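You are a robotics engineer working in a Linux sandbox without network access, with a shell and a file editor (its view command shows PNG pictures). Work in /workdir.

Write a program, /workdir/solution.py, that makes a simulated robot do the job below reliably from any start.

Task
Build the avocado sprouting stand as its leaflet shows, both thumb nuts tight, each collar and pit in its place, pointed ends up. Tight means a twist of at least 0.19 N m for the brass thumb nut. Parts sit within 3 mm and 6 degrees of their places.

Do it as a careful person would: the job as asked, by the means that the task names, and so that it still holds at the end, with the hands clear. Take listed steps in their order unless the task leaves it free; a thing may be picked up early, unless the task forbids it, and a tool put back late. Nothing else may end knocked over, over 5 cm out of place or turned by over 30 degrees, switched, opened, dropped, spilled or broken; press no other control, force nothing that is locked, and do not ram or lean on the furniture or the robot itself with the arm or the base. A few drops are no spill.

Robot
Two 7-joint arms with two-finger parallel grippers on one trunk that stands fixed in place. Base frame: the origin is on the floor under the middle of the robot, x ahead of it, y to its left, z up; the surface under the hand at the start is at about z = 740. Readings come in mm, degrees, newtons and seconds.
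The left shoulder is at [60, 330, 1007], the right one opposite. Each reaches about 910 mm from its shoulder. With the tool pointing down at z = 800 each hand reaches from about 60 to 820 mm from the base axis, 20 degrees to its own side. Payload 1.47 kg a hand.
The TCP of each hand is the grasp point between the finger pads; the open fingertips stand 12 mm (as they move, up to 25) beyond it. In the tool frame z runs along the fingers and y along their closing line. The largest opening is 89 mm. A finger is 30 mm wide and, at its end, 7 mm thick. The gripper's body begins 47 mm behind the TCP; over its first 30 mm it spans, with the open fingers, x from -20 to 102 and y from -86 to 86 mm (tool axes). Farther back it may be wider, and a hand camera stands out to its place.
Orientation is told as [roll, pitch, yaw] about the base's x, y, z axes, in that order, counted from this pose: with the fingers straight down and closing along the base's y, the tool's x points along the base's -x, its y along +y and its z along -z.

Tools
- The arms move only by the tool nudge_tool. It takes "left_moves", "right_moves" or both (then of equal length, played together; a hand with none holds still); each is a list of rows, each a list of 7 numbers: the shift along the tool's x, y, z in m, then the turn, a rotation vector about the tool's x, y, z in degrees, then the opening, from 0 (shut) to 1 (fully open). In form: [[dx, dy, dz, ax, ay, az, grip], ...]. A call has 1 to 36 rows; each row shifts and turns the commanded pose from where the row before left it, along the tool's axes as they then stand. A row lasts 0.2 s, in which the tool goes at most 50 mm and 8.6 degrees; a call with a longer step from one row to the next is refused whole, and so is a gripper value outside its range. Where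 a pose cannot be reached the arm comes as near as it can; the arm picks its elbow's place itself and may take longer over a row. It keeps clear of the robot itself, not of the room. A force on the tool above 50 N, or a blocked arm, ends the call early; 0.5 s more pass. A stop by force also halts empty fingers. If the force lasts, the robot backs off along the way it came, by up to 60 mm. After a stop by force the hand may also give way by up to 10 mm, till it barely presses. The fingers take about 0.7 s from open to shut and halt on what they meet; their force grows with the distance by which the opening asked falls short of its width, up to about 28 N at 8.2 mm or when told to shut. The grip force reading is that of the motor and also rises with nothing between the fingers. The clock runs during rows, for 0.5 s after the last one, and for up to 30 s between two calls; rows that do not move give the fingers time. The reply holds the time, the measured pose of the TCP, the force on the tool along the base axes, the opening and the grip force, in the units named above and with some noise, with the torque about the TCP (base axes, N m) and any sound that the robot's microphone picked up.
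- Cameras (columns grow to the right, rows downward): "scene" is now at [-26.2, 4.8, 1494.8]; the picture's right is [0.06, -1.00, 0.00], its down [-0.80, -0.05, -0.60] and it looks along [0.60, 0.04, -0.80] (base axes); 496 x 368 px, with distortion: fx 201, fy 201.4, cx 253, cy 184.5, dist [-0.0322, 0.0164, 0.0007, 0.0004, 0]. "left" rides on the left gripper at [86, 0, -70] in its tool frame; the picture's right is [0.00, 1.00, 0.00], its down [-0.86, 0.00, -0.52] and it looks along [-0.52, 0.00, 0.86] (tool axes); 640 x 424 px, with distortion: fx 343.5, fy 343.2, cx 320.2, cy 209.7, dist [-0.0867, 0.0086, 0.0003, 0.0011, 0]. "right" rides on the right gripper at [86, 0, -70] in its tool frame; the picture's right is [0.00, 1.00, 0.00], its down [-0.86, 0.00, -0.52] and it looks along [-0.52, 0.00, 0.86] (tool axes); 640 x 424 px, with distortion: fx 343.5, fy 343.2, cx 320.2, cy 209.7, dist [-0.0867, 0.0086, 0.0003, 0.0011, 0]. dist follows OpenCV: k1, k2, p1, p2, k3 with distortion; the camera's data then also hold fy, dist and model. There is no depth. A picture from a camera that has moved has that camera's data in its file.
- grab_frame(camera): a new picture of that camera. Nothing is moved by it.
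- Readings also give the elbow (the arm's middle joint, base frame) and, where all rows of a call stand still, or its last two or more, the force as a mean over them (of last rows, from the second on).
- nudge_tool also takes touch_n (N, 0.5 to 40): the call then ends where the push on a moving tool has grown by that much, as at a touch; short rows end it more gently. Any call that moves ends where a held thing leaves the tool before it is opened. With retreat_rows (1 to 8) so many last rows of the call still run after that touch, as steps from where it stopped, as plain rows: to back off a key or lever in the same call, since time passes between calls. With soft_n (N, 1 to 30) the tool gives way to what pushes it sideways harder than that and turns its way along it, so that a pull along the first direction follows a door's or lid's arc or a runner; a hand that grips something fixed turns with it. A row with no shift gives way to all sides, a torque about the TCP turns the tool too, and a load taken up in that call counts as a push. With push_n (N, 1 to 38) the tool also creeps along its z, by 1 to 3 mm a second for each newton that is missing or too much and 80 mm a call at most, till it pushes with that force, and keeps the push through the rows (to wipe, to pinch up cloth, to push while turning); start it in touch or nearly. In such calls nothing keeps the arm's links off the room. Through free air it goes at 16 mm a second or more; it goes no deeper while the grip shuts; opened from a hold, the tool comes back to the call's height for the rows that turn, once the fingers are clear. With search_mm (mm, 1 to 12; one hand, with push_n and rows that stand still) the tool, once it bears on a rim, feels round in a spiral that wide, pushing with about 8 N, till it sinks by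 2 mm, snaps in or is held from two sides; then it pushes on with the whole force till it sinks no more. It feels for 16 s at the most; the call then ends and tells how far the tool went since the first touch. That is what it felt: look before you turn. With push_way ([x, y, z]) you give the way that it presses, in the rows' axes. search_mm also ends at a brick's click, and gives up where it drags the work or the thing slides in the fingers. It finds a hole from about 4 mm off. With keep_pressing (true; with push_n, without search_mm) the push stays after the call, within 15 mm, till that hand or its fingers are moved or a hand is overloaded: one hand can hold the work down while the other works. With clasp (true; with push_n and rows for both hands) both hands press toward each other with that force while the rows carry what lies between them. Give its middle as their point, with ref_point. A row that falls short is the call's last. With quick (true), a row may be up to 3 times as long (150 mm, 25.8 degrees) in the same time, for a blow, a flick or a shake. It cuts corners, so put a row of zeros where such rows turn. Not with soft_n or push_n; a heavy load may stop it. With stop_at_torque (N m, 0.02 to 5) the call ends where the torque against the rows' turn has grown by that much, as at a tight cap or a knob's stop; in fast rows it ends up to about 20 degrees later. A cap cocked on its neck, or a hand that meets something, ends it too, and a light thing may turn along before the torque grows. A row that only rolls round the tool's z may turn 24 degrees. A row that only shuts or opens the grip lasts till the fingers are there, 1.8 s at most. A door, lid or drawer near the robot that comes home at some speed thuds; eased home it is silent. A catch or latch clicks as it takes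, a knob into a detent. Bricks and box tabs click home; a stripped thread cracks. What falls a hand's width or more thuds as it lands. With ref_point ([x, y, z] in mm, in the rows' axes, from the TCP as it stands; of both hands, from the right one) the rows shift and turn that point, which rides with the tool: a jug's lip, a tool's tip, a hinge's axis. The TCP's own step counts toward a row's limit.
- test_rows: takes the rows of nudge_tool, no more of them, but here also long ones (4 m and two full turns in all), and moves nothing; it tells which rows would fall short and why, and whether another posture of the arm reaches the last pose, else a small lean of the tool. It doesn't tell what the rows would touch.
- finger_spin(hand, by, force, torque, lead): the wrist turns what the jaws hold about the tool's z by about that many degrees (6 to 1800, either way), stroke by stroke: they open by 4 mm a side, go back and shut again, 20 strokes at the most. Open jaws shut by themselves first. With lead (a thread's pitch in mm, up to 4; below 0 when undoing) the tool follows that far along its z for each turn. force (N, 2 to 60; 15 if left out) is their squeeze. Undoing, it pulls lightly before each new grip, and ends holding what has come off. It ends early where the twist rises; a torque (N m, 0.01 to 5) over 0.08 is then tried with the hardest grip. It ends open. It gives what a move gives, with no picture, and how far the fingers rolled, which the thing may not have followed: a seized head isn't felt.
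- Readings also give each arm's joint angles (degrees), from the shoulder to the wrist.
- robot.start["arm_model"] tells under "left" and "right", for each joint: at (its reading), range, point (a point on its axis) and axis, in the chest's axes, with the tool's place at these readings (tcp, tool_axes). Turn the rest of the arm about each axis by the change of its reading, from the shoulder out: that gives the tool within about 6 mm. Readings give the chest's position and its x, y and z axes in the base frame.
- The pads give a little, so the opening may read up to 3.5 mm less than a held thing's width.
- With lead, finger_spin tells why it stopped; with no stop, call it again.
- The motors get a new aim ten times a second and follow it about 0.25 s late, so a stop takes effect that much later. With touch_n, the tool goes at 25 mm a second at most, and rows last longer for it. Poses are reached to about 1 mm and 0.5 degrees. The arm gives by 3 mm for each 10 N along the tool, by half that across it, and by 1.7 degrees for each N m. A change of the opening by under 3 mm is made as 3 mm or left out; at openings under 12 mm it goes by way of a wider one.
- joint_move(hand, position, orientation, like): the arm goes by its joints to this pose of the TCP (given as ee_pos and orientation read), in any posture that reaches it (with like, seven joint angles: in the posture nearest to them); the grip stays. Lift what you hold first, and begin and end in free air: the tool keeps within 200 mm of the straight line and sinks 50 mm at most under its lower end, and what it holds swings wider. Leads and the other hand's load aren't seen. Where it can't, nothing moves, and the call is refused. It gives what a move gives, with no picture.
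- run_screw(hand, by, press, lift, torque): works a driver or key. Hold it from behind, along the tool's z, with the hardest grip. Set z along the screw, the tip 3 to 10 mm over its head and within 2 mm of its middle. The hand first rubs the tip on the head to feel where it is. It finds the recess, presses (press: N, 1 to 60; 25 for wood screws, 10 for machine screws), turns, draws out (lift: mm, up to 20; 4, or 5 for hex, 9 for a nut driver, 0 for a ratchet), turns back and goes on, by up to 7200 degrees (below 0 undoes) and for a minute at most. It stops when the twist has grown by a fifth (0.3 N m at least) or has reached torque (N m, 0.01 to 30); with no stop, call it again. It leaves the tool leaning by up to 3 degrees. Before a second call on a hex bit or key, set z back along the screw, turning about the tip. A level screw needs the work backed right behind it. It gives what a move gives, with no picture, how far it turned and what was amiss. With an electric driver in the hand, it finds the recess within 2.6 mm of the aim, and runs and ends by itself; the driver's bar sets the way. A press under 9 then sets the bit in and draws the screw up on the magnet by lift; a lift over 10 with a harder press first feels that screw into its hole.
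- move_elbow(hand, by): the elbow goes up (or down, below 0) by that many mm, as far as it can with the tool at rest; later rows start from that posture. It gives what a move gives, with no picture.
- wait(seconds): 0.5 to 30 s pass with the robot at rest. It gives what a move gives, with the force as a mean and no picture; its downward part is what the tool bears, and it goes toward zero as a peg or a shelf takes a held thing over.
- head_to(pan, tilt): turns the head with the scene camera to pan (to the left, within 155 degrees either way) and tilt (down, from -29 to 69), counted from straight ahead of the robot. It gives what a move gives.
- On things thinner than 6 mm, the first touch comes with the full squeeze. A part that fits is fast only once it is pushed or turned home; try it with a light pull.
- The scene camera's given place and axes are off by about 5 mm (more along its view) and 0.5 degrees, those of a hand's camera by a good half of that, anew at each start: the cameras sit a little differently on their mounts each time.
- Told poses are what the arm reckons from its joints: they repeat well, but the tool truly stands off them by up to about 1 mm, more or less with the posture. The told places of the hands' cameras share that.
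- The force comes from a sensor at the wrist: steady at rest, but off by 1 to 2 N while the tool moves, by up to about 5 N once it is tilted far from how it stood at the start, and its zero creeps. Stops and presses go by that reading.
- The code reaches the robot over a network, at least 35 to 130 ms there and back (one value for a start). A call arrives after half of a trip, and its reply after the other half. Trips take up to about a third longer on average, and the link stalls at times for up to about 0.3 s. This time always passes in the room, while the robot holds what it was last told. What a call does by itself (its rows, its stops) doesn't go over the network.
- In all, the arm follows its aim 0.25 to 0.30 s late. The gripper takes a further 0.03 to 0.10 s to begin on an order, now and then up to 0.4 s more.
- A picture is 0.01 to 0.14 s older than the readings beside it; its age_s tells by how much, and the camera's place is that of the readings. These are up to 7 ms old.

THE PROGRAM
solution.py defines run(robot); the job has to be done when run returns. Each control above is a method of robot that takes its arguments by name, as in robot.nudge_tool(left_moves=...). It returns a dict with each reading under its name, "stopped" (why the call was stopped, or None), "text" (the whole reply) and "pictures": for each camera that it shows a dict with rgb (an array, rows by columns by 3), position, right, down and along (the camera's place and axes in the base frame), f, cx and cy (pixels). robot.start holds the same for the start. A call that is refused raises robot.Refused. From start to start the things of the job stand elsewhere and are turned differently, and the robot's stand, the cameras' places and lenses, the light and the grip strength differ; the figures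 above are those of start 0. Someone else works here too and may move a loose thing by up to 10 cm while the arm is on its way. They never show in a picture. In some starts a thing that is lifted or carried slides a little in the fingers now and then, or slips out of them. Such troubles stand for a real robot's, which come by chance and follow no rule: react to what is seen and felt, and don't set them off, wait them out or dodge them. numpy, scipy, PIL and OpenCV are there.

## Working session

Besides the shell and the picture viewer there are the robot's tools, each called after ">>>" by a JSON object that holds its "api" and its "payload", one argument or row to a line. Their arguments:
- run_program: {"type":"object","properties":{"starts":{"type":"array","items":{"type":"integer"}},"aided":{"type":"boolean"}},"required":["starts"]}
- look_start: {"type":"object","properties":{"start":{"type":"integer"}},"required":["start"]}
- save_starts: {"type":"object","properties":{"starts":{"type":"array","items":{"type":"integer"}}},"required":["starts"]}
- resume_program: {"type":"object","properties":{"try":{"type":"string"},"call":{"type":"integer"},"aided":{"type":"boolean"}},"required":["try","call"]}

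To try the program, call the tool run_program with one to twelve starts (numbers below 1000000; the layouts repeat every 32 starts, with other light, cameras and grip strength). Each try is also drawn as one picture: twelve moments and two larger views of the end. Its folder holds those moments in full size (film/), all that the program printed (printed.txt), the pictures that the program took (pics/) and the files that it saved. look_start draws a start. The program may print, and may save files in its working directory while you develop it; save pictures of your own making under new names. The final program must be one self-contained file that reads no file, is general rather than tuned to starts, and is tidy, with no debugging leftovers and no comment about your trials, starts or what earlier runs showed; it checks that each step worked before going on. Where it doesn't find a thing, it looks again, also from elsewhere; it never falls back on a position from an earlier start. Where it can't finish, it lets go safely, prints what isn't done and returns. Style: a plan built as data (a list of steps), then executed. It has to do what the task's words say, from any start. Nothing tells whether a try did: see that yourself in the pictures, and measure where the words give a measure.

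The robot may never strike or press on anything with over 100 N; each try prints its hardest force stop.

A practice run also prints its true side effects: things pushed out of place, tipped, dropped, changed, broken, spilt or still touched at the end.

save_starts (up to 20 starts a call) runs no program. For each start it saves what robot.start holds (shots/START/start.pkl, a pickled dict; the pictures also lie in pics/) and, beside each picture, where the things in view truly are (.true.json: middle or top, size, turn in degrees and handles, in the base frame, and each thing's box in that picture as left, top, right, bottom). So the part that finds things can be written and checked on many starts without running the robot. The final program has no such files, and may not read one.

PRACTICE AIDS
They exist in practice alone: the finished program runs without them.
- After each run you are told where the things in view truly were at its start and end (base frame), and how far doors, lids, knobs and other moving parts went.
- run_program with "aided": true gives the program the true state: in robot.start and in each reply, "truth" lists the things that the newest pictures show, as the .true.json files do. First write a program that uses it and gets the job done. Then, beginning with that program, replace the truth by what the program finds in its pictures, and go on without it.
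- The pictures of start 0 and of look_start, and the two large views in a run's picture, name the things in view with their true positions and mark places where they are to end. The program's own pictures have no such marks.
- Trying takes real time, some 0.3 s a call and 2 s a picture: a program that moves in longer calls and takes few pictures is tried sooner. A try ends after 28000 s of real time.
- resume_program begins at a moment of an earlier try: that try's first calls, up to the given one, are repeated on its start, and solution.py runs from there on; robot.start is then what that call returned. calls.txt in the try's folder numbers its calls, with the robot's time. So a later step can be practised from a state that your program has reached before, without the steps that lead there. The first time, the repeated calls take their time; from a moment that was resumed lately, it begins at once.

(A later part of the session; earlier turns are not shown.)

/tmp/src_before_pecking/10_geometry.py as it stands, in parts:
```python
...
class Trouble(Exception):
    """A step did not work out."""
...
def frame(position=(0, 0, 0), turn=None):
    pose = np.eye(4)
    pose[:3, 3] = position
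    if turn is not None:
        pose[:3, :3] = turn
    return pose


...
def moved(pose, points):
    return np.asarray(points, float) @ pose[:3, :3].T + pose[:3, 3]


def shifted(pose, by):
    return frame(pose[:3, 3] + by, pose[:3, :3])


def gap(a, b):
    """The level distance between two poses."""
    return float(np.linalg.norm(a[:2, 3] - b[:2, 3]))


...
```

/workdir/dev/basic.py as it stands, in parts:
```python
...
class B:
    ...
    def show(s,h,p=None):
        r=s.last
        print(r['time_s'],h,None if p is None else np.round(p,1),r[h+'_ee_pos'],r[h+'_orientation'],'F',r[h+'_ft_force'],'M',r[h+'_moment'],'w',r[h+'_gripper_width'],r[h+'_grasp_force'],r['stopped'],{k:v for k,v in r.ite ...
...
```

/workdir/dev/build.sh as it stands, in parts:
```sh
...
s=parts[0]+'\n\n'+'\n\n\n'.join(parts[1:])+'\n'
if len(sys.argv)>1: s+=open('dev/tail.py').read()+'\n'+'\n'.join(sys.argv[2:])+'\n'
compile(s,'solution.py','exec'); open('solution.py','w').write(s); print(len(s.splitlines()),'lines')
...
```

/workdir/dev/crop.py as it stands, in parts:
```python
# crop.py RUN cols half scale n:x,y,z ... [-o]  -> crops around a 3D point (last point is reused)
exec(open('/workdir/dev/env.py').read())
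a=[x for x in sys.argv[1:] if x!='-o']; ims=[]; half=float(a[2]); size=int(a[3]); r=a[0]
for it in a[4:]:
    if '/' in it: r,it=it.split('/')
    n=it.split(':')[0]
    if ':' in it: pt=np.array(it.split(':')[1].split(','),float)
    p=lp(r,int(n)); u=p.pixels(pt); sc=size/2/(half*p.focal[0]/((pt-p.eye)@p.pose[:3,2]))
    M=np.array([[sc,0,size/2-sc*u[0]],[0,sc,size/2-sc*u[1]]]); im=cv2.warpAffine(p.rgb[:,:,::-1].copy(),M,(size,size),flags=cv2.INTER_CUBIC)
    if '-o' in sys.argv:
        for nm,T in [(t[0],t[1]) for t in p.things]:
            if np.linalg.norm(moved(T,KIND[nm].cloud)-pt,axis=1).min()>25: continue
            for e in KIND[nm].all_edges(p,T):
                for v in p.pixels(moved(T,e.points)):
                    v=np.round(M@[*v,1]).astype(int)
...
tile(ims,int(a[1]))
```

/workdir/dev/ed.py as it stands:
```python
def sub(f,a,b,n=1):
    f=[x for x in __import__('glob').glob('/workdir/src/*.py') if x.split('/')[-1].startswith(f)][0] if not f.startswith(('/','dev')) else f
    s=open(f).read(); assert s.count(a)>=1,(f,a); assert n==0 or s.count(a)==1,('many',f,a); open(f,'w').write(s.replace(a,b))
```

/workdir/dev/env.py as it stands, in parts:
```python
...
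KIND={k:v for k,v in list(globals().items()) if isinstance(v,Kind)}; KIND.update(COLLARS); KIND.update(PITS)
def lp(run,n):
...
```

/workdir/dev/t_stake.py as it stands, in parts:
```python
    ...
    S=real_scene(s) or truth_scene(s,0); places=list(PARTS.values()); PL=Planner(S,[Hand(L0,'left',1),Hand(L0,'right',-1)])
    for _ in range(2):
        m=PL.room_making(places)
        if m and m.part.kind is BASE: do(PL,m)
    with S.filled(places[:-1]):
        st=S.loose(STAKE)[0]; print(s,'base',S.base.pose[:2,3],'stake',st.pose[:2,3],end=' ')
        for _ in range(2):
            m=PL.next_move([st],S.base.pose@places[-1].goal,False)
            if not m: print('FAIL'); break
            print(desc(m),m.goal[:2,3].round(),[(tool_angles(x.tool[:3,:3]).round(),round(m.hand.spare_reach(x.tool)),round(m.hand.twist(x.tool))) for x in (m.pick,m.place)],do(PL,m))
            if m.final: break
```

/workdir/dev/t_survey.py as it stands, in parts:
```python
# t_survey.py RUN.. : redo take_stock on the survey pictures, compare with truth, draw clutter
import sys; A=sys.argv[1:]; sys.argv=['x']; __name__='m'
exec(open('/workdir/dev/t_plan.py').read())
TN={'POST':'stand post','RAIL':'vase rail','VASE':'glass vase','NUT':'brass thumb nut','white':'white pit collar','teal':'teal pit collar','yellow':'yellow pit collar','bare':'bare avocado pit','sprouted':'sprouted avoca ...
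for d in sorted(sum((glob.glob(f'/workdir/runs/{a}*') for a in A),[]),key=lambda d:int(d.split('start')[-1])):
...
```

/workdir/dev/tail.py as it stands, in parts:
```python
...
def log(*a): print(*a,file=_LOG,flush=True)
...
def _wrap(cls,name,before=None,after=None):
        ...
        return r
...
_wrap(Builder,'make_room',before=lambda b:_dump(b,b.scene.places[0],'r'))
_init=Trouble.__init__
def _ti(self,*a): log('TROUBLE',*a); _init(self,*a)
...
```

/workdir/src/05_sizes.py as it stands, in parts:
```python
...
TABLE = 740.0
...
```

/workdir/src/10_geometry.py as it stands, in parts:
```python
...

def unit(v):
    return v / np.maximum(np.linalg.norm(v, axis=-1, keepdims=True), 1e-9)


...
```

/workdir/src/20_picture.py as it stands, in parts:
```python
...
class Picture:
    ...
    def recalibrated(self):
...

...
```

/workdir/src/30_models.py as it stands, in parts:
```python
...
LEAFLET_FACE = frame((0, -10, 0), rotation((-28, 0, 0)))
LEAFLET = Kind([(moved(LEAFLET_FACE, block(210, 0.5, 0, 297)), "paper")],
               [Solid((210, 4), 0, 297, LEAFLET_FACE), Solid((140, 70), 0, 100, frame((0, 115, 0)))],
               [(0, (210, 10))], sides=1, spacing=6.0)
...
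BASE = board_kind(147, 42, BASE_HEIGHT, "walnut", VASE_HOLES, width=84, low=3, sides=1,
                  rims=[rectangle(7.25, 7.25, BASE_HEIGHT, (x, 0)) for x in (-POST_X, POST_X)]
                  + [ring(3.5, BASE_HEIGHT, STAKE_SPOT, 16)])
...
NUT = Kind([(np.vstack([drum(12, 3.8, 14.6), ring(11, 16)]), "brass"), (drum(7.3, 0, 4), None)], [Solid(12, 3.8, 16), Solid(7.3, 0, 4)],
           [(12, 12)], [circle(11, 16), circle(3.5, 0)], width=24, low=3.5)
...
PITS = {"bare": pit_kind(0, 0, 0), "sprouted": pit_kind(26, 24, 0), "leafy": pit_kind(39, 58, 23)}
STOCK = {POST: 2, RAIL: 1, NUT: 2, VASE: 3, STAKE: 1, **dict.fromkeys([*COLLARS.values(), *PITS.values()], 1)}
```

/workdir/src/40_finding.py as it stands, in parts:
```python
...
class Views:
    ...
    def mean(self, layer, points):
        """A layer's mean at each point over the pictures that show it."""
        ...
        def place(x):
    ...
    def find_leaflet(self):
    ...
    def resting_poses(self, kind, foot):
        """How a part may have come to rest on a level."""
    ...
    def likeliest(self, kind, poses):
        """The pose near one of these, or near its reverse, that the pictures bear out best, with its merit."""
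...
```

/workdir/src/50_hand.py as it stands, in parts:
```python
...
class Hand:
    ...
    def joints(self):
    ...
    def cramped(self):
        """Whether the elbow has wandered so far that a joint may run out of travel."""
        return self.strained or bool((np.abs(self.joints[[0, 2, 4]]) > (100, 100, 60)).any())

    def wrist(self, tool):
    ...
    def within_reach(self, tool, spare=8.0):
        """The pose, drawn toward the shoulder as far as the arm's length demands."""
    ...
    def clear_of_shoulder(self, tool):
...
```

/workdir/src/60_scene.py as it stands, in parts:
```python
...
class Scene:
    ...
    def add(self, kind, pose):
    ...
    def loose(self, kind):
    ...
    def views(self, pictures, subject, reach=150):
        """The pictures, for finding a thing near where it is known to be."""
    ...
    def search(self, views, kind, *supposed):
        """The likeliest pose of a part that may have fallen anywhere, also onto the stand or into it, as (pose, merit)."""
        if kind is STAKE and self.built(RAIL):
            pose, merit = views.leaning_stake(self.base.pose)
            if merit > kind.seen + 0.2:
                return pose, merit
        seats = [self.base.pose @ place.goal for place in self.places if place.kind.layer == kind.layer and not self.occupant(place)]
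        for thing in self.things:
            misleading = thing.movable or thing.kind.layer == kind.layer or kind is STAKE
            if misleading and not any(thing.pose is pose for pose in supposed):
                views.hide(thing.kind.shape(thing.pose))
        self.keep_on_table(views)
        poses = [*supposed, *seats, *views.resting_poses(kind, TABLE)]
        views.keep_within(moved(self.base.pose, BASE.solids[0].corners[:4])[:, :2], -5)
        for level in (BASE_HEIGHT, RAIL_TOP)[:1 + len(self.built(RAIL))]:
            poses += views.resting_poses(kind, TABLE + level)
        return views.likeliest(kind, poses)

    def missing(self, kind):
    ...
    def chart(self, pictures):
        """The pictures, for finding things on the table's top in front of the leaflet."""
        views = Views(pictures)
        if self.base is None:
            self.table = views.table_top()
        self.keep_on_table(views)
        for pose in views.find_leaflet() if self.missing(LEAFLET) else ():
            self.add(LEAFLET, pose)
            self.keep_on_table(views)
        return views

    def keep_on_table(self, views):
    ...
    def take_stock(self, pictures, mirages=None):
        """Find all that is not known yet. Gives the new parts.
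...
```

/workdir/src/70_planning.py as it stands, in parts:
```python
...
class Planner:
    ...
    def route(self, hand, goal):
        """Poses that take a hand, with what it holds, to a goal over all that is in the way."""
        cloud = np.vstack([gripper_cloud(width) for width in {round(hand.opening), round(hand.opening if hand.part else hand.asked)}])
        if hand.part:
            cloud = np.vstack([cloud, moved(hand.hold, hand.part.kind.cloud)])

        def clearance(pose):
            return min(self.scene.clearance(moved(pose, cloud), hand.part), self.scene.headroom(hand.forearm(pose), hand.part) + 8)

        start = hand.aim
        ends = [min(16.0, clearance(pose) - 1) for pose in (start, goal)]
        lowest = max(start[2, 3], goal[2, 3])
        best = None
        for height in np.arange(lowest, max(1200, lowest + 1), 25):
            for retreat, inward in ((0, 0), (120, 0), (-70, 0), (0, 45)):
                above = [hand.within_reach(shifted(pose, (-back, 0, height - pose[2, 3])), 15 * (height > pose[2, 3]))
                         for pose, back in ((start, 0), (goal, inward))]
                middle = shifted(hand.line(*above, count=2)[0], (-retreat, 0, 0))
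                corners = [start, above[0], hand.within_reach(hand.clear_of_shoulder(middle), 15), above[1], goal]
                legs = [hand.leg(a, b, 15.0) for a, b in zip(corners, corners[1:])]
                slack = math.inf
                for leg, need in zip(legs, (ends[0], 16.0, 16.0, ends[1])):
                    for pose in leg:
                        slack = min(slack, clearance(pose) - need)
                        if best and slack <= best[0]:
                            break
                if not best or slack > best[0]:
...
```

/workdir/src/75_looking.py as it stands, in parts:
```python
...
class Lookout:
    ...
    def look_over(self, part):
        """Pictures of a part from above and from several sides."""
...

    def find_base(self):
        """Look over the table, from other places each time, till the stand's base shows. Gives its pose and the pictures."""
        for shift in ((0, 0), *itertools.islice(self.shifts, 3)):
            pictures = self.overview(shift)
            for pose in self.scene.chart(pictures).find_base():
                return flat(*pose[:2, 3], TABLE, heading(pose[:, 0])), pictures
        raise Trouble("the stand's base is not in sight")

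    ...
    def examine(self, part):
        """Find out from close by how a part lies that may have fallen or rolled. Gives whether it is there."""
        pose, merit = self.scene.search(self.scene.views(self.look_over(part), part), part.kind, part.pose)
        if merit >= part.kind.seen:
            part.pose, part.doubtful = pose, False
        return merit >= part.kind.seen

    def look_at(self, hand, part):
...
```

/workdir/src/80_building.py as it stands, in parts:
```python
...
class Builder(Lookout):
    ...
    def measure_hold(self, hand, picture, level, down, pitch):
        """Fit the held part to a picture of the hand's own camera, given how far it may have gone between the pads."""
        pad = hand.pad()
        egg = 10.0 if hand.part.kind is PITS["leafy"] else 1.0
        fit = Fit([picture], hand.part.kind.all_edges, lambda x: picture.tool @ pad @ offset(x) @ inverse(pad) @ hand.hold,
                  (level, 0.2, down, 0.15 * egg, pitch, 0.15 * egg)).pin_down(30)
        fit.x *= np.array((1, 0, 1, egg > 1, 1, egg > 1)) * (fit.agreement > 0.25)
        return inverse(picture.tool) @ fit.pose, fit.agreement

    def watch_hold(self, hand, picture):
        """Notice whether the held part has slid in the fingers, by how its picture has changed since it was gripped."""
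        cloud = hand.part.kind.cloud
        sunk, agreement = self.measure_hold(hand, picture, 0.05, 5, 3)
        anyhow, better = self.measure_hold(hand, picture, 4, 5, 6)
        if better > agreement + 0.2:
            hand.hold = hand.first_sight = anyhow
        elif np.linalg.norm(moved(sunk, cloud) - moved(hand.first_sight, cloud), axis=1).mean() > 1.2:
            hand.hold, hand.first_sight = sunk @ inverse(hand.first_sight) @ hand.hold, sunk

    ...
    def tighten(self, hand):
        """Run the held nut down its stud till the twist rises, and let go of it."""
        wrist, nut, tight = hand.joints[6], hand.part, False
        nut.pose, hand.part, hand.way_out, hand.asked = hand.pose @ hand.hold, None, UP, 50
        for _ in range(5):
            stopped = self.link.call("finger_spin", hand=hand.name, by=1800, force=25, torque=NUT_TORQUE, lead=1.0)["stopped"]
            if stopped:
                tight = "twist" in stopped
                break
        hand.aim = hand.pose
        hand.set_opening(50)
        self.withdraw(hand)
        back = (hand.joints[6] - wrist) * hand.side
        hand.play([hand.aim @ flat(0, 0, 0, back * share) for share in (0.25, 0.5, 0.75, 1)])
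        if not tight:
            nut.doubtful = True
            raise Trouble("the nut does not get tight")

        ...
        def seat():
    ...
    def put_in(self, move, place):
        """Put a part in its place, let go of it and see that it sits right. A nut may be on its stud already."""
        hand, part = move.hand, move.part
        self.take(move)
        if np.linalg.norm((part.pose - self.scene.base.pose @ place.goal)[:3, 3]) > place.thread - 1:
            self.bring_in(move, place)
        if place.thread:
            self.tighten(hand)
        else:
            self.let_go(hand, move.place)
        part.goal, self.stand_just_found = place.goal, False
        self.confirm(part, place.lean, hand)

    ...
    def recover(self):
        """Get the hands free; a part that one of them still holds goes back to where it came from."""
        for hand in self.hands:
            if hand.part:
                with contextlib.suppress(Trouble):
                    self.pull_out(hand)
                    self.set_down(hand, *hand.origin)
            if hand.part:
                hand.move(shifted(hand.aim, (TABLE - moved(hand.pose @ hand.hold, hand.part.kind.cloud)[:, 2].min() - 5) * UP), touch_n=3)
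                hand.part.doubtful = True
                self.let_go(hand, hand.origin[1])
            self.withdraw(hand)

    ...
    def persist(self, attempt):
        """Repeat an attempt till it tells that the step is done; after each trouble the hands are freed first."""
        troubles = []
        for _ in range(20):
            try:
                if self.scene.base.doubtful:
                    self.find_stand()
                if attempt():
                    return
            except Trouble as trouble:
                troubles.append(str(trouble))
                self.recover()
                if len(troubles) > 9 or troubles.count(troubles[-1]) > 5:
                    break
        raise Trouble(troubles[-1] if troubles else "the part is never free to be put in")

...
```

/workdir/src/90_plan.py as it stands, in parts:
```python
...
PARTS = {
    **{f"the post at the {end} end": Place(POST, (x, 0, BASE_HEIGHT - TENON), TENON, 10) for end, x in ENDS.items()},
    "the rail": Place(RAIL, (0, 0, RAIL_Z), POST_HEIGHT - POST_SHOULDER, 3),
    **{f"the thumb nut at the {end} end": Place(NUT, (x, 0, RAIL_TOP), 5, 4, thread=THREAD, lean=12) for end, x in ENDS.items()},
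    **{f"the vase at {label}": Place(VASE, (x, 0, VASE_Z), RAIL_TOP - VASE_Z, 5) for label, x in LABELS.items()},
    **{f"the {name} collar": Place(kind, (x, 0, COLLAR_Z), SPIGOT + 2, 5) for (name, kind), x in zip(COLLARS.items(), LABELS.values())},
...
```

View /workdir/pics/m.png

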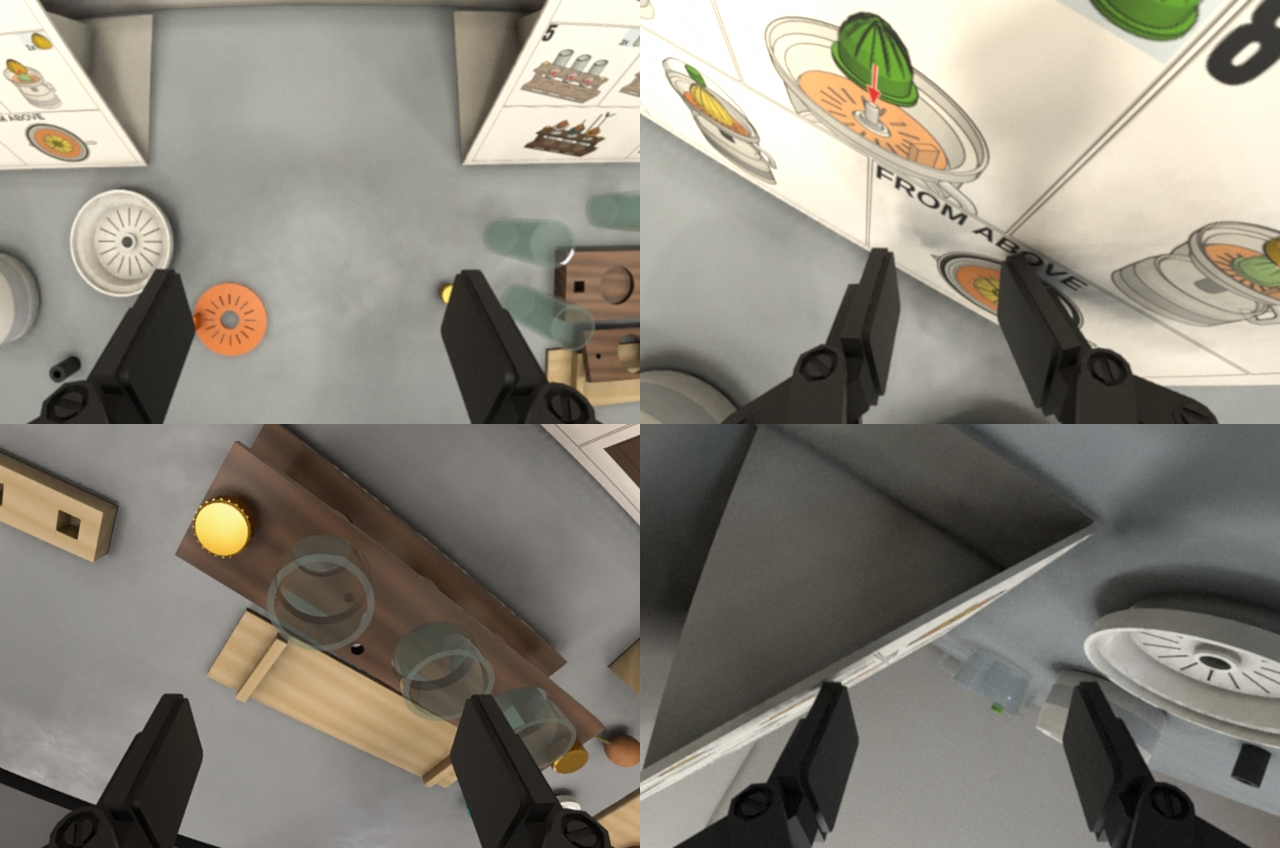

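```bash
cd /workdir && sed -n '/^STEP 3/,/^TROUBLE/p' runs/020_start176/log.txt | head -n 18 | cut -c1-170; ls shots/0/pics; python - <<'E'
import cv2,glob,numpy as np
ims=[]
for s in range(32):
    im=cv2.imread(glob.glob(f'/workdir/shots/{s}/pics/*scene.png')[0])[40:290]; im=cv2.resize(im,None,fx=.8,fy=.8,interpolation=cv2.INTER_AREA); cv2.putText(im,str(s),(2,14),0,.55,(0,0,255),2); ims.append(im)
cv2.imwrite('/workdir/pics/m.png',np.vstack([np.hstack(ims[i:i+4]) for i in range(0,32,4)]))
E
```

```text
STEP 3 the thumb nut at the NEW end t194.7 cpu 23
  MOVE NUT [337.5 172.3 739.9] left final=True to [663.2  18.8 829. ] cost 6 [150.   0.  -0.] c0 [150.   0.   0.] c6
  #102 t200 r nudge_ n19  p[ 339.8 -470.4 1070.3] a[160.1  14.9  -0.1] F[0.2 0.  0.1] w82.3  q[-152   60  147  139  -35   82   27]
  #103 t204 l nudge_ n14  p[337.5 172.5 824.8] a[150.1  -0.1   0.1] F[-0.2  0.1  0.1] w46.1  q[ 10 -15  21 158   9  36  -7]
    study NUT p[35] ag1.62 at[337.4 173.4 739.9] d[-0.1  1.1  0. ] r[-0.  0.  0.]
  #105 t205 l nudge_ n1  p[337.4 173.8 809. ] a[150.1  -0.2   0.1] F[-0.3  0.1  0.1] w46.1  
  #106 t207 l nudge_ n1 {'touch_n': 6} p[336.7 173.4 768.9] a[150.1  -0.2   0.1] F[-0.4  0.1  0.1] w46.1  
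    study NUT p[36] ag1.74 at[337.1 173.6 739.9] d[-0.3  0.2  0. ] r[ 0.  0. -0.]
  #108 t209 l nudge_ n2  p[337.1 173.3 768.9] a[149.8   0.1   0.1] F[-0.1  0.1 -0.3] w23.5  
    hold p37 (1.5, 0.05, 0.05) ag0.87 [-0.1 -0.  -0.   0.  -0.  -0. ]
    hold p37 (4, 5, 6) ag0.93 [ 0.1  0.   0.7  0.  -7.3 -0. ]
    hold p37 (0.05, 5, 3) ag0.90 [ 0.  -0.   0.9  0.  -7.   0. ]
  #110 t210 l nudge_ n1  p[336.8 173.6 778.9] a[149.8   0.1   0.1] F[-0.2  0.1 -0.6] w23.5  
  #111 t213 l nudge_ n13  p[663.1  18.1 884.3] a[149.8  -0.    0.1] F[ 0.2 -0.1  0. ] w23.5  q[ 18  49  17  60 -13  73   3]
    hold p38 (0.05, 5, 3) ag0.99 [ 0.  -0.   0.1  0.  -0.4 -0. ]
    hold p38 (4, 5, 6) ag0.99 [ 0.2 -0.  -0.1  0.  -0.3 -0. ]
    meas STAND p[38] ag0.60 at[ 663.4 -110.6  740.1] d[0.2 0.7 0. ] r[ 0.  -0.  -0.2]
    home [665.4  18.5 863.1]
000_left.json
000_left.png
000_left.true.json
000_right.json
000_right.png
000_right.true.json
000_scene.json
000_scene.png
000_scene.true.json
```

View /workdir/pics/m.png

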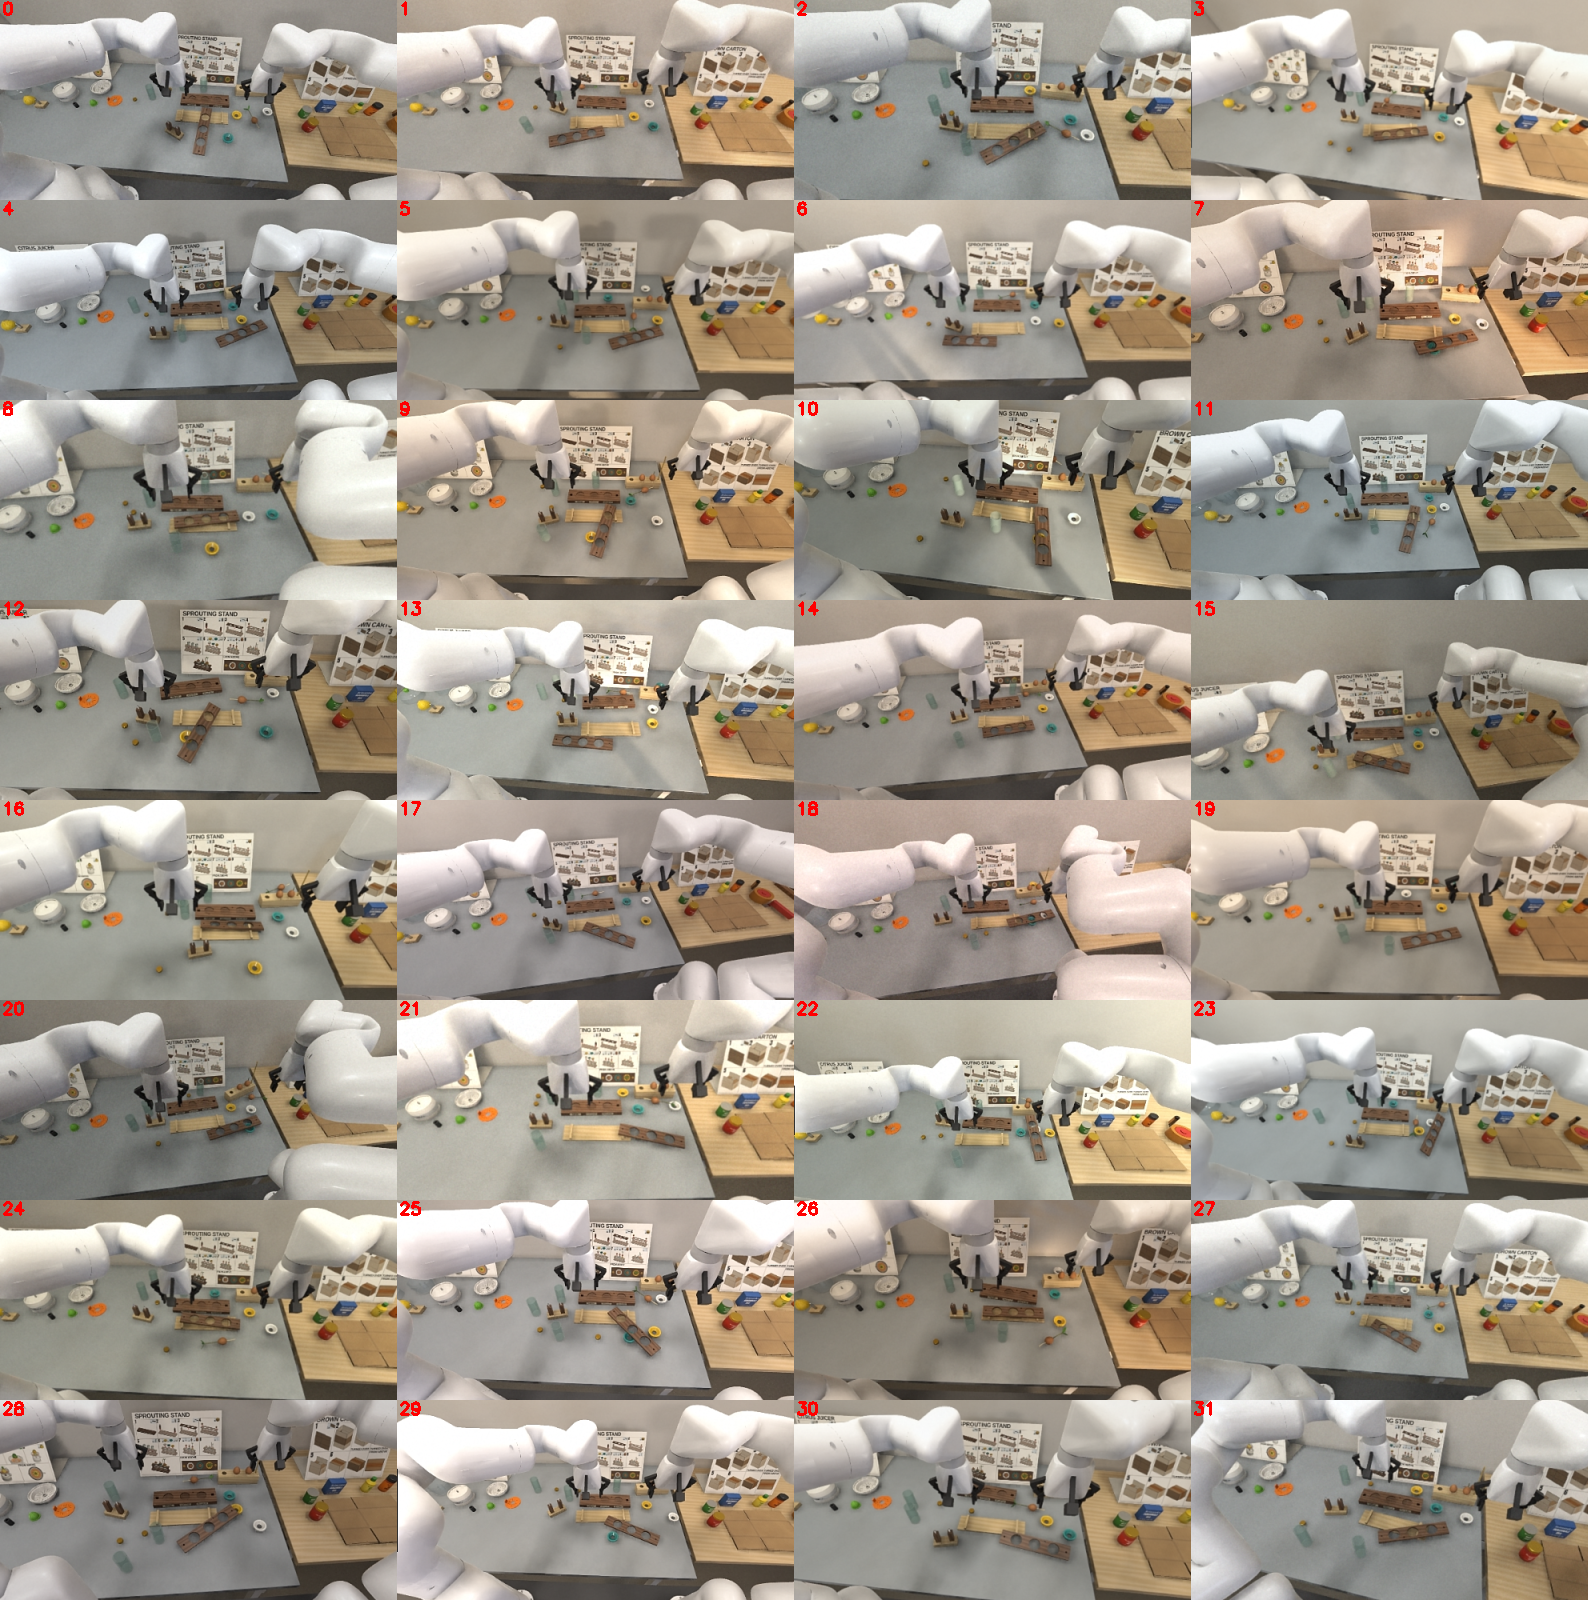

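```bash
cd /workdir && sed -n '/^TROUBLE the nut/,/^EXAMINED/p' runs/020_start176/log.txt | cut -c1-150; python dev/crop.py 020_start176 3 30 300 39:660,18,840 40:660,18,840 41:660,18,840 39:638,175,748 40:638,175,748 41:638,175,748; cat src/25_colour.py
```

```text
TROUBLE the nut does not get tight
  #120 t313 l nudge_ n15  p[663.4  18.7 912.9] a[-107.2   -0.1    0.1] F[-0.1  0.3  0.2] w88.8  q[ 35  48 -14  56  11  77  95]
  #122 t317 l nudge_ n15  p[664.4  19.  912.8] a[152.8   0.2   0. ] F[-0.2  0.3 -0.4] w88.8  q[26 48  3 56 -2 76  1]
  #124 t320 l nudge_ n15  p[664.3  19.3 911.9] a[52.8 -0.2  0.2] F[-0.3  0.2 -0.4] w88.8  q[ 18  50  19  55 -15  78 -94]
    study NUT p[39, 40, 41] ag1.17 at[658.8  18.1 833.8] d[-5.5 -1.1 -2.3] r[-0.1  0.1 -0. ]
    study NUT p[39, 40, 41] ag1.42 at[658.5  18.  851.3] d[-5.8 -1.3 -0.8] r[-0.  0. -0.]
    study NUT p[39, 40, 41] ag1.49 at[658.8  18.1 833.8] d[ 0.  0. -0.] r[-0.  0. -0.]
    study NUT p[39, 40, 41] ag1.54 at[658.6  17.8 833.3] d[-0.2 -0.2 -0.4] r[-0.3  0.8 -0. ]
    study NUT p[39, 40, 41] ag0.87 at[658.2  16.8 831. ] d[-5.5 -2.6  2. ] r[-0.1  0.1 -0. ]
    study NUT p[39, 40, 41] ag0.64 at[659.8  20.2 845.3] d[-3.9  0.7  0.3] r[ 0.  0. -0.]
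    study NUT p[39, 40, 41] ag1.02 at[658.2  16.9 831. ] d[0. 0. 0.] r[-0.  0. -0.]
    study NUT p[39, 40, 41] ag1.55 at[658.5  17.8 833.4] d[0.3 1.  2.4] r[-0.9  0.6 -0. ]
    study NUT p[39, 40, 41] ag0.00 at[ 663.1 -240.5  829.1] d[0. 0. 0.] r[0. 0. 0.]
    study NUT p[39, 40, 41] ag0.00 at[ 663.1 -240.5  845.1] d[0. 0. 0.] r[0. 0. 0.]
    study NUT p[39, 40, 41] ag0.00 at[ 663.1 -240.5  829.1] d[0. 0. 0.] r[0. 0. 0.]
    study NUT p[39, 40, 41] ag0.00 at[ 663.1 -240.5  829.1] d[0. 0. 0.] r[0. 0. 0.]
    study NUT p[39, 40, 41] ag1.65 at[632.4 180.1 751.7] d[-0.1  0.6 -0. ] r[-0.   0.  -4.3]
    study NUT p[39, 40, 41] ag1.69 at[644.9 165.9 751.5] d[-1.4  0.5 -0. ] r[-0.   0.  -3.5]
    study NUT p[39, 40, 41] ag1.70 at[632.9 180.4 751.7] d[ 0.3  0.2 -0. ] r[-0.   0.  -3.1]
    study NUT p[39, 40, 41] ag1.69 at[632.8 181.6 750.6] d[ 0.   1.3 -1.1] r[ 0.5  0.5 -6.8]
    study NUT p[39, 40, 41] ag1.57 at[637.5 174.8 740. ] d[ 0.2 -0.4  0. ] r[ 0.1 -0.   0. ]
    study NUT p[39, 40, 41] ag1.67 at[636.2 177.2 756. ] d[-1.2  2.   0. ] r[ 0. -0.  0.]
    study NUT p[39, 40, 41] ag1.59 at[637.5 174.7 740. ] d[ 0. -0.  0.] r[ 0. -0.  0.]
    study NUT p[39, 40, 41] ag1.57 at[637.6 175.4 739.4] d[-0.   0.6 -0.6] r[ 0.8 -2.6  0. ]
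    study NUT p[39, 40, 41] ag0.90 at[661.4   9.9 844.1] d[-0.3 -0.3  0.2] r[-0.1  0.1  1.1]
    study NUT p[39, 40, 41] ag0.95 at[655.8  25.8 840.9] d[-0.3 -3.2 -0.1] r[-0.2  0.4  2.9]
    study NUT p[39, 40, 41] ag0.95 at[655.7  25.7 840.9] d[-0.  -0.1 -0. ] r[-0.   0.1  0.7]
    study NUT p[39, 40, 41] ag0.95 at[655.8  25.7 838.6] d[ 0.1  0.2 -1.3] r[-14.3  -4.4   2.2]
    study NUT p[39, 40, 41] ag0.96 at[658.3  17.  831.4] d[-0.6 -2.1  1.7] r[-0.   0.1 -0. ]
    study NUT p[39, 40, 41] ag0.71 at[659.6  19.8 846.2] d[0.7 0.7 0.5] r[0. 0. 0.]
    study NUT p[39, 40, 41] ag1.09 at[658.3  17.  831.4] d[0. 0. 0.] r[-0.  0.  0.]
    study NUT p[39, 40, 41] ag1.58 at[658.6  17.8 833.4] d[0.3 0.9 2. ] r[-0.9  0.4  0. ]
EXAMINED NUT True [632.9 180.4 751.7] [ 0.6 -0.8 -0. ] 
# ---------------------------------------------------------------- colours


def ramp(values, zero, one):
    return np.clip((values - zero) / (one - zero), 0.0, 1.0)


def tone(picture):
    """Redness, blueness and lightness (all logarithmic), counted from the table top's colour in this picture."""
    logs = np.log(picture.smooth + 8)
    values = np.dstack([logs[..., 0] - logs[..., 1], logs[..., 2] - logs[..., 1], logs[..., 1]])
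    rows, columns = np.mgrid[2:values.shape[0]:5, 2:values.shape[1]:5]
    spots = picture.on_level(np.dstack([columns, rows]), TABLE)
    some = cv2.blur(values, (3, 3))[rows, columns]
    grey = ((np.abs(some[..., :2] - (-0.01, -0.04)).max(2) < 0.14) & (picture.clear[rows, columns] > 0)
            & (some[..., 2] > math.log(55)) & (some[..., 2] < math.log(240)))
    near = grey & (spots[..., 0] > 240) & (spots[..., 0] < 800) & (np.abs(spots[..., 1]) < 560)
    some = some[near if near.sum() > 150 else grey]
    if len(some) < 20:
        return values - (-0.01, -0.04, 5.0)
    counts, reds, blues = np.histogram2d(some[:, 0], some[:, 1], 50, [[-0.25, 0.25]] * 2)
    i, j = np.unravel_index(ndimage.gaussian_filter(counts, 1.5).argmax(), counts.shape)
    return values - np.median(some[np.hypot(some[:, 0] - reds[i] - 0.005, some[:, 1] - blues[j] - 0.005) < 0.04], 0)


LAYERS = {
    "dark": lambda red, blue, light: -1.5 * light,
    "black": lambda red, blue, light: ramp(light, -0.5, -1.1),
    "walnut": lambda red, blue, light: ramp(red, 0.06, 0.18) * ramp(blue + 0.9 * red, -0.14, -0.05) * ramp(light, 0.25, 0.0),
    "pine": lambda red, blue, light: (ramp(blue, -0.12, -0.24) * ramp(blue, -0.7, -0.55) * ramp(blue + 1.3 * red, 0.03, -0.04)
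                                      * ramp(red, -0.02, 0.04)),
    "paper": lambda red, blue, light: cv2.morphologyEx(ramp(light, 0.08, 0.32) * ramp(blue, -0.25, -0.15),
                                                       cv2.MORPH_CLOSE, np.ones((5, 5))),
    "table": lambda red, blue, light: ramp(np.hypot(red, 0.6 * blue), 0.1, 0.06) * ramp(light, -0.7, -0.5),
    "brass": lambda red, blue, light: ramp(blue, -0.35, -0.7) * ramp(red, -0.05, 0.03) * ramp(red, 0.58, 0.45),
    "yellow": lambda red, blue, light: ramp(blue, -0.35, -0.65) * ramp(red, -0.05, 0.03) * ramp(red, 0.58, 0.45),
    "teal": lambda red, blue, light: ramp(red, -0.15, -0.42) * ramp(blue, -0.3, -0.15),
    "white": lambda red, blue, light: ramp(light, -0.05, 0.3) * ramp(np.hypot(red - 0.02, blue + 0.03), 0.17, 0.09),
    "glass": lambda red, blue, light: (ramp(-red - 0.6 * blue, 0.005, 0.08) * ramp(-red - 0.6 * blue, 0.35, 0.25)
                                       * ramp(red, 0.06, 0.02)),
    "pit": lambda red, blue, light: ramp(red, 0.2, 0.34) * ramp(blue, -0.22, -0.34) * ramp(blue, -0.75, -0.6),
    "stem": lambda red, blue, light: ramp(red, 0.12, 0.04) * ramp(blue, -0.08, -0.3) * ramp(light, 0.1, -0.15),
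    "root": lambda red, blue, light: ramp(blue, -0.06, -0.16) * ramp(light, -0.4, -0.1) * ramp(red, 0.2, 0.14),
    "bamboo": lambda red, blue, light: ramp(blue, -0.15, -0.5),
    "straw": lambda red, blue, light: np.exp(light) * (1 - np.exp(blue)),
}
```

View /workdir/pics/m.png

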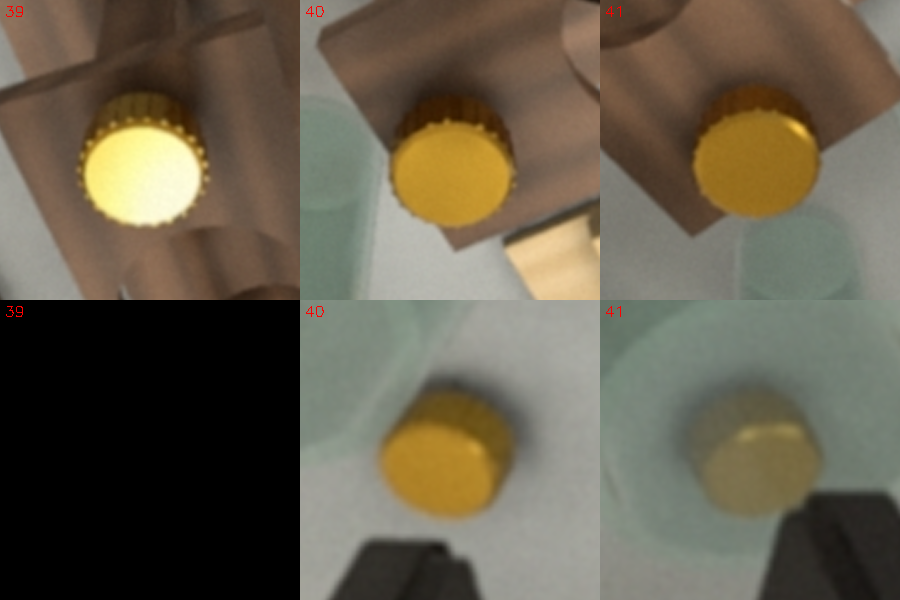

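```bash
cd /workdir
cat > /tmp/e5.py <<'E'
exec(open('dev/ed.py').read())
sub('40','''    def find_base(self):''','''    def leaflets_beside(self, pose):
        """The leaflets of other kits that stand in a row with this one, as far as their near edges show."""
        found, along = [], np.arange(260.0, 800.0, 5)
        for side in (-1, 1):
            points = np.stack(np.meshgrid(side * along, [0.0], np.arange(20.0, 100.0, 10), indexing="ij"), -1)[:, 0]
            paper = ndimage.minimum_filter1d(self.mean("paper", moved(pose @ LEAFLET_FACE, points)).mean(1), 9)
            if paper.max() > 0.4:
                found.append(pose @ frame((side * (along[np.argmax(paper > 0.4)] - 30 + 210), 0, 0)))
        return found

    def find_base(self):''')
sub('60','''        for pose in views.find_leaflet() if self.missing(LEAFLET) else ():
            self.add(LEAFLET, pose)
            self.keep_on_table(views)
''','''        for pose in () if self.loose(LEAFLET) else views.find_leaflet():
            for leaflet in (pose, *views.leaflets_beside(pose)):
                self.add(LEAFLET, leaflet)
            self.keep_on_table(views)
''')
sub('80','''        egg = 10.0 if hand.part.kind is PITS["leafy"] else 1.0
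''','''        egg = 10.0 if hand.part.kind is PITS["leafy"] else 1.0
        pitch = 0.05 if hand.part.kind is NUT else pitch
''')
sub('80','''        elif np.linalg.norm(moved(sunk, cloud) - moved(hand.first_sight, cloud), axis=1).mean() > 1.2:
''','''        elif min(np.linalg.norm(moved(sunk, cloud) - moved(hold, cloud), axis=1).mean() for hold in (hand.first_sight, hand.hold)) > 1.2:
''')
sub('80','''            nut.doubtful = True
''','''            nut.doubtful = self.scene.base.doubtful = True
''')
sub('80','''        if np.linalg.norm((part.pose - self.scene.base.pose @ place.goal)[:3, 3]) > place.thread - 1:
''','''        seat = self.scene.base.pose @ place.goal
        if not (place.thread and gap(part.pose, seat) < 3 and part.pose[2, 3] < seat[2, 3] + place.thread + 1):
''')
sub('75','''        pose, merit = self.scene.search(self.scene.views(self.look_over(part), part), part.kind, part.pose)
        if merit >= part.kind.seen:
            part.pose, part.doubtful = pose, False
        return merit >= part.kind.seen
''','''        for _ in range(2):
            before = part.pose
            pose, merit = self.scene.search(self.scene.views(self.look_over(part), part), part.kind, before)
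            if merit < part.kind.seen:
                return False
            part.pose = pose
            if gap(pose, before) < 50:
                break
        part.doubtful = False
        return True
''')
sub('60','''        self.keep_on_table(views)
        poses = [*supposed, *seats, *views.resting_poses(kind, TABLE)]
''','''        self.keep_on_table(views)
        poses = [*supposed, *seats, *views.resting_poses(kind, TABLE)]
''')
sub('60','''        return views.likeliest(kind, poses)
''','''        near = [pose for pose in poses if any(gap(pose, other) < 40 for other in supposed)]
        pose, merit = views.likeliest(kind, near)
        if merit > kind.seen + 0.4:
            return pose, merit
        return max((pose, merit), views.likeliest(kind, [far for far in poses if not any(far is other for other in near)]), key=second)
''')
sub('50','''        return self.strained or bool((np.abs(self.joints[[0, 2, 4]]) > (100, 100, 60)).any())
''','''        sideways = abs(np.prod(np.sin(np.radians(self.joints[1:3]))))
        return self.strained or sideways > 0.45 or bool((np.abs(self.joints[[0, 2, 4]]) > (100, 100, 60)).any())
''')
sub('70','''                above = [hand.within_reach(shifted(pose, (-back, 0, height - pose[2, 3])), 15 * (height > pose[2, 3]))
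''','''                above = [hand.within_reach(shifted(pose, (-back, 0, height - pose[2, 3])), spare * (height > pose[2, 3]))
''')
sub('70','''hand.within_reach(hand.clear_of_shoulder(middle), 15), above[1], goal]''','''hand.within_reach(hand.clear_of_shoulder(middle), spare), above[1], goal]''')
sub('70','''        start = hand.aim
        ends =''','''        start, spare = hand.aim, 90 if hand.strained else 15
        ends =''')
sub('10','''def unit(v):''','''MISHAPS = (Trouble, ValueError, ArithmeticError, cv2.error)


def unit(v):''')
sub('80','except Trouble as trouble:\n                troubles','except MISHAPS as trouble:\n                troubles')
sub('90','except Trouble as trouble','except MISHAPS as trouble')
sub('90','suppress(Trouble)','suppress(*MISHAPS)')
sub('dev/tail.py','''_init=Trouble.__init__''','''import sys
_wrap(Builder,'recover',before=lambda b:log(traceback.format_exc()) if sys.exc_info()[0] not in (None,Trouble) else None)
_init=Trouble.__init__''')
E
python /tmp/e5.py; cat dev/t_stock.py | head -30; cat > /tmp/t7.py <<'E'
exec(open('/workdir/dev/env.py').read())
for run in sys.argv[1:]:
    P=[lp(run,n) for n in range(1,17)]; q=lp(run,17); M={}
    for n in range(17,60):
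        try: p=lp(run,n); M[p.hand]=p.mount
        except Exception: break
        if len(M)==2: break
    for p in P:
        if p.hand in M: p.mount[:]=M[p.hand]; p.recalibrated()
    S=Scene(list(PARTS.values())); S.chart(P[:8]); S.base=S.add(BASE,[t for t in q.things if t[0]=='BASE'][0][1]); S.take_stock(P)
    NAME={id(v):k for k,v in KIND.items()}
    print(run,'base',S.base.pose[:2,3].round(),'leaflets',[t.pose[:2,3].round().tolist() for t in S.loose(LEAFLET)],'nuts',[t.pose[:2,3].round().tolist() for t in S.loose(NUT)],'missing',[NAME[id(k)] for k in STOCK if S.missing(k)>0],flush=True)
E
cp /tmp/t7.py dev/t_survey.py; python dev/t_survey.py 020_start{166,169,174,175,176} & python dev/t_survey.py 020_start{177,178,179} 019_start{135,158}; wait
```

```text
# t_stock.py RUNPREFIX : compare s00.pkl with the truth, crop leafy
import sys; A=sys.argv[1:]; sys.argv=['x']; __name__='m'
exec(open('/workdir/dev/t_plan.py').read())
TN={'POST':'stand post','RAIL':'vase rail','VASE':'glass vase','NUT':'brass thumb nut','white':'white pit collar','teal':'teal pit collar','yellow':'yellow pit collar','bare':'bare avocado pit','sprouted':'sprouted avocado pit','leafy':'leafy avocado pit','STAKE':'bamboo stake','BASE':'sprouting stand base'}
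ims=[]
for d in sorted(sum((glob.glob(f'/workdir/runs/{a}*') for a in A),[]),key=lambda d:int(d.split('start')[-1])):
    s=int(d.split('start')[-1]); th=pickle.load(open(d+'/s00.pkl','rb'))['things']; L=layout(s); out=[]
    for k,n in TN.items():
        f=[v['pose'] for nm,v in th if nm==k]; t=[x for x in L if x['name']==n]
        if len(f)<STOCK.get(KIND[k],1): out.append('MISSING '+k)
        for P in f:
            c=moved(P,(0,0,41 if k=='leafy' else 4))
            e=min([np.linalg.norm(c[:2]-x['centre'][:2]) for x in t] or [-1])
            if e>3: out.append(f'{k} off {e:.0f}')
    lf=[v['pose'] for nm,v in th if nm=='leafy']; ll=[v['pose'] for nm,v in th if nm=='LEAFLET']
    print(s,s%32,out,[(moved(P,(0,0,17)).round(),round(heading(P[:3,2]))) for P in lf],[P[:2,3].round() for P in ll],[n for n in ('RACK','HOLDER','REST') if n not in [x[0] for x in th]])
    pt=np.array(named(L,'leafy')[0]['centre']); p=min((lp(os.path.basename(d),n) for n in range(1,9)),key=lambda p:np.linalg.norm(p.eye-pt)+1e3*(p.sample(p.clear,p.pixels(pt[None]))[0]<.5))
    size=300; u=p.pixels(pt); sc=size/2/(120*p.focal[0]/((pt-p.eye)@p.pose[:3,2]))
    M=np.array([[sc,0,size/2-sc*u[0]],[0,sc,size/2-sc*u[1]]]); im=cv2.warpAffine(p.rgb[:,:,::-1].copy(),M,(size,size),flags=cv2.INTER_CUBIC)
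    for P in lf:
        for e in KIND['leafy'].all_edges(p,P):
            for v in p.pixels(moved(P,e.points))[::2]:
                v=np.round(M@[*v,1]).astype(int)
                if 0<=v[0]<size and 0<=v[1]<size: im[v[1],v[0]]=(0,255,0)
    cv2.putText(im,'L%d'%(s%32),(4,16),0,.5,(0,0,255),1); ims.append(im)
tile(ims,5)
020_start177 base [624. -56.] leaflets [[811.0, -67.0], [813.0, 803.0]] nuts [[682.0, 137.0], [602.0, 284.0]] missing []
020_start166 base [642.  -5.] leaflets [[810.0, -21.0]] nuts [[781.0, 253.0], [509.0, 395.0]] missing []
020_start178 base [653. -33.] leaflets [[805.0, -60.0], [804.0, 795.0]] nuts [[453.0, -18.0], [451.0, 99.0]] missing []
020_start169 base [646.  40.] leaflets [[805.0, 41.0]] nuts [[562.0, 271.0], [721.0, 354.0]] missing []
020_start174 base [633. -70.] leaflets [[804.0, -60.0], [804.0, 795.0]] nuts [[687.0, 127.0], [764.0, -90.0]] missing []
020_start179 base [636.  -3.] leaflets [[804.0, -9.0], [804.0, 846.0]] nuts [[548.0, 438.0], [642.0, 398.0]] missing []
020_start175 base [672. -27.] leaflets [[810.0, -3.0], [825.0, 862.0]] nuts [[497.0, 307.0], [616.0, 342.0]] missing []
019_start135 base [ 630. -124.] leaflets [[805.0, -110.0], [803.0, 745.0]] nuts [[484.0, 262.0], [589.0, 307.0]] missing ['teal']
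019_start158 base [716. 125.] leaflets [[812.0, 88.0], [819.0, -817.0]] nuts [[620.0, 347.0], [589.0, 183.0]] missing []
020_start176 base [ 645. -111.] leaflets [[809.0, -51.0], [786.0, 734.0]] nuts [[337.0, 172.0], [637.0, 175.0]] missing []
```

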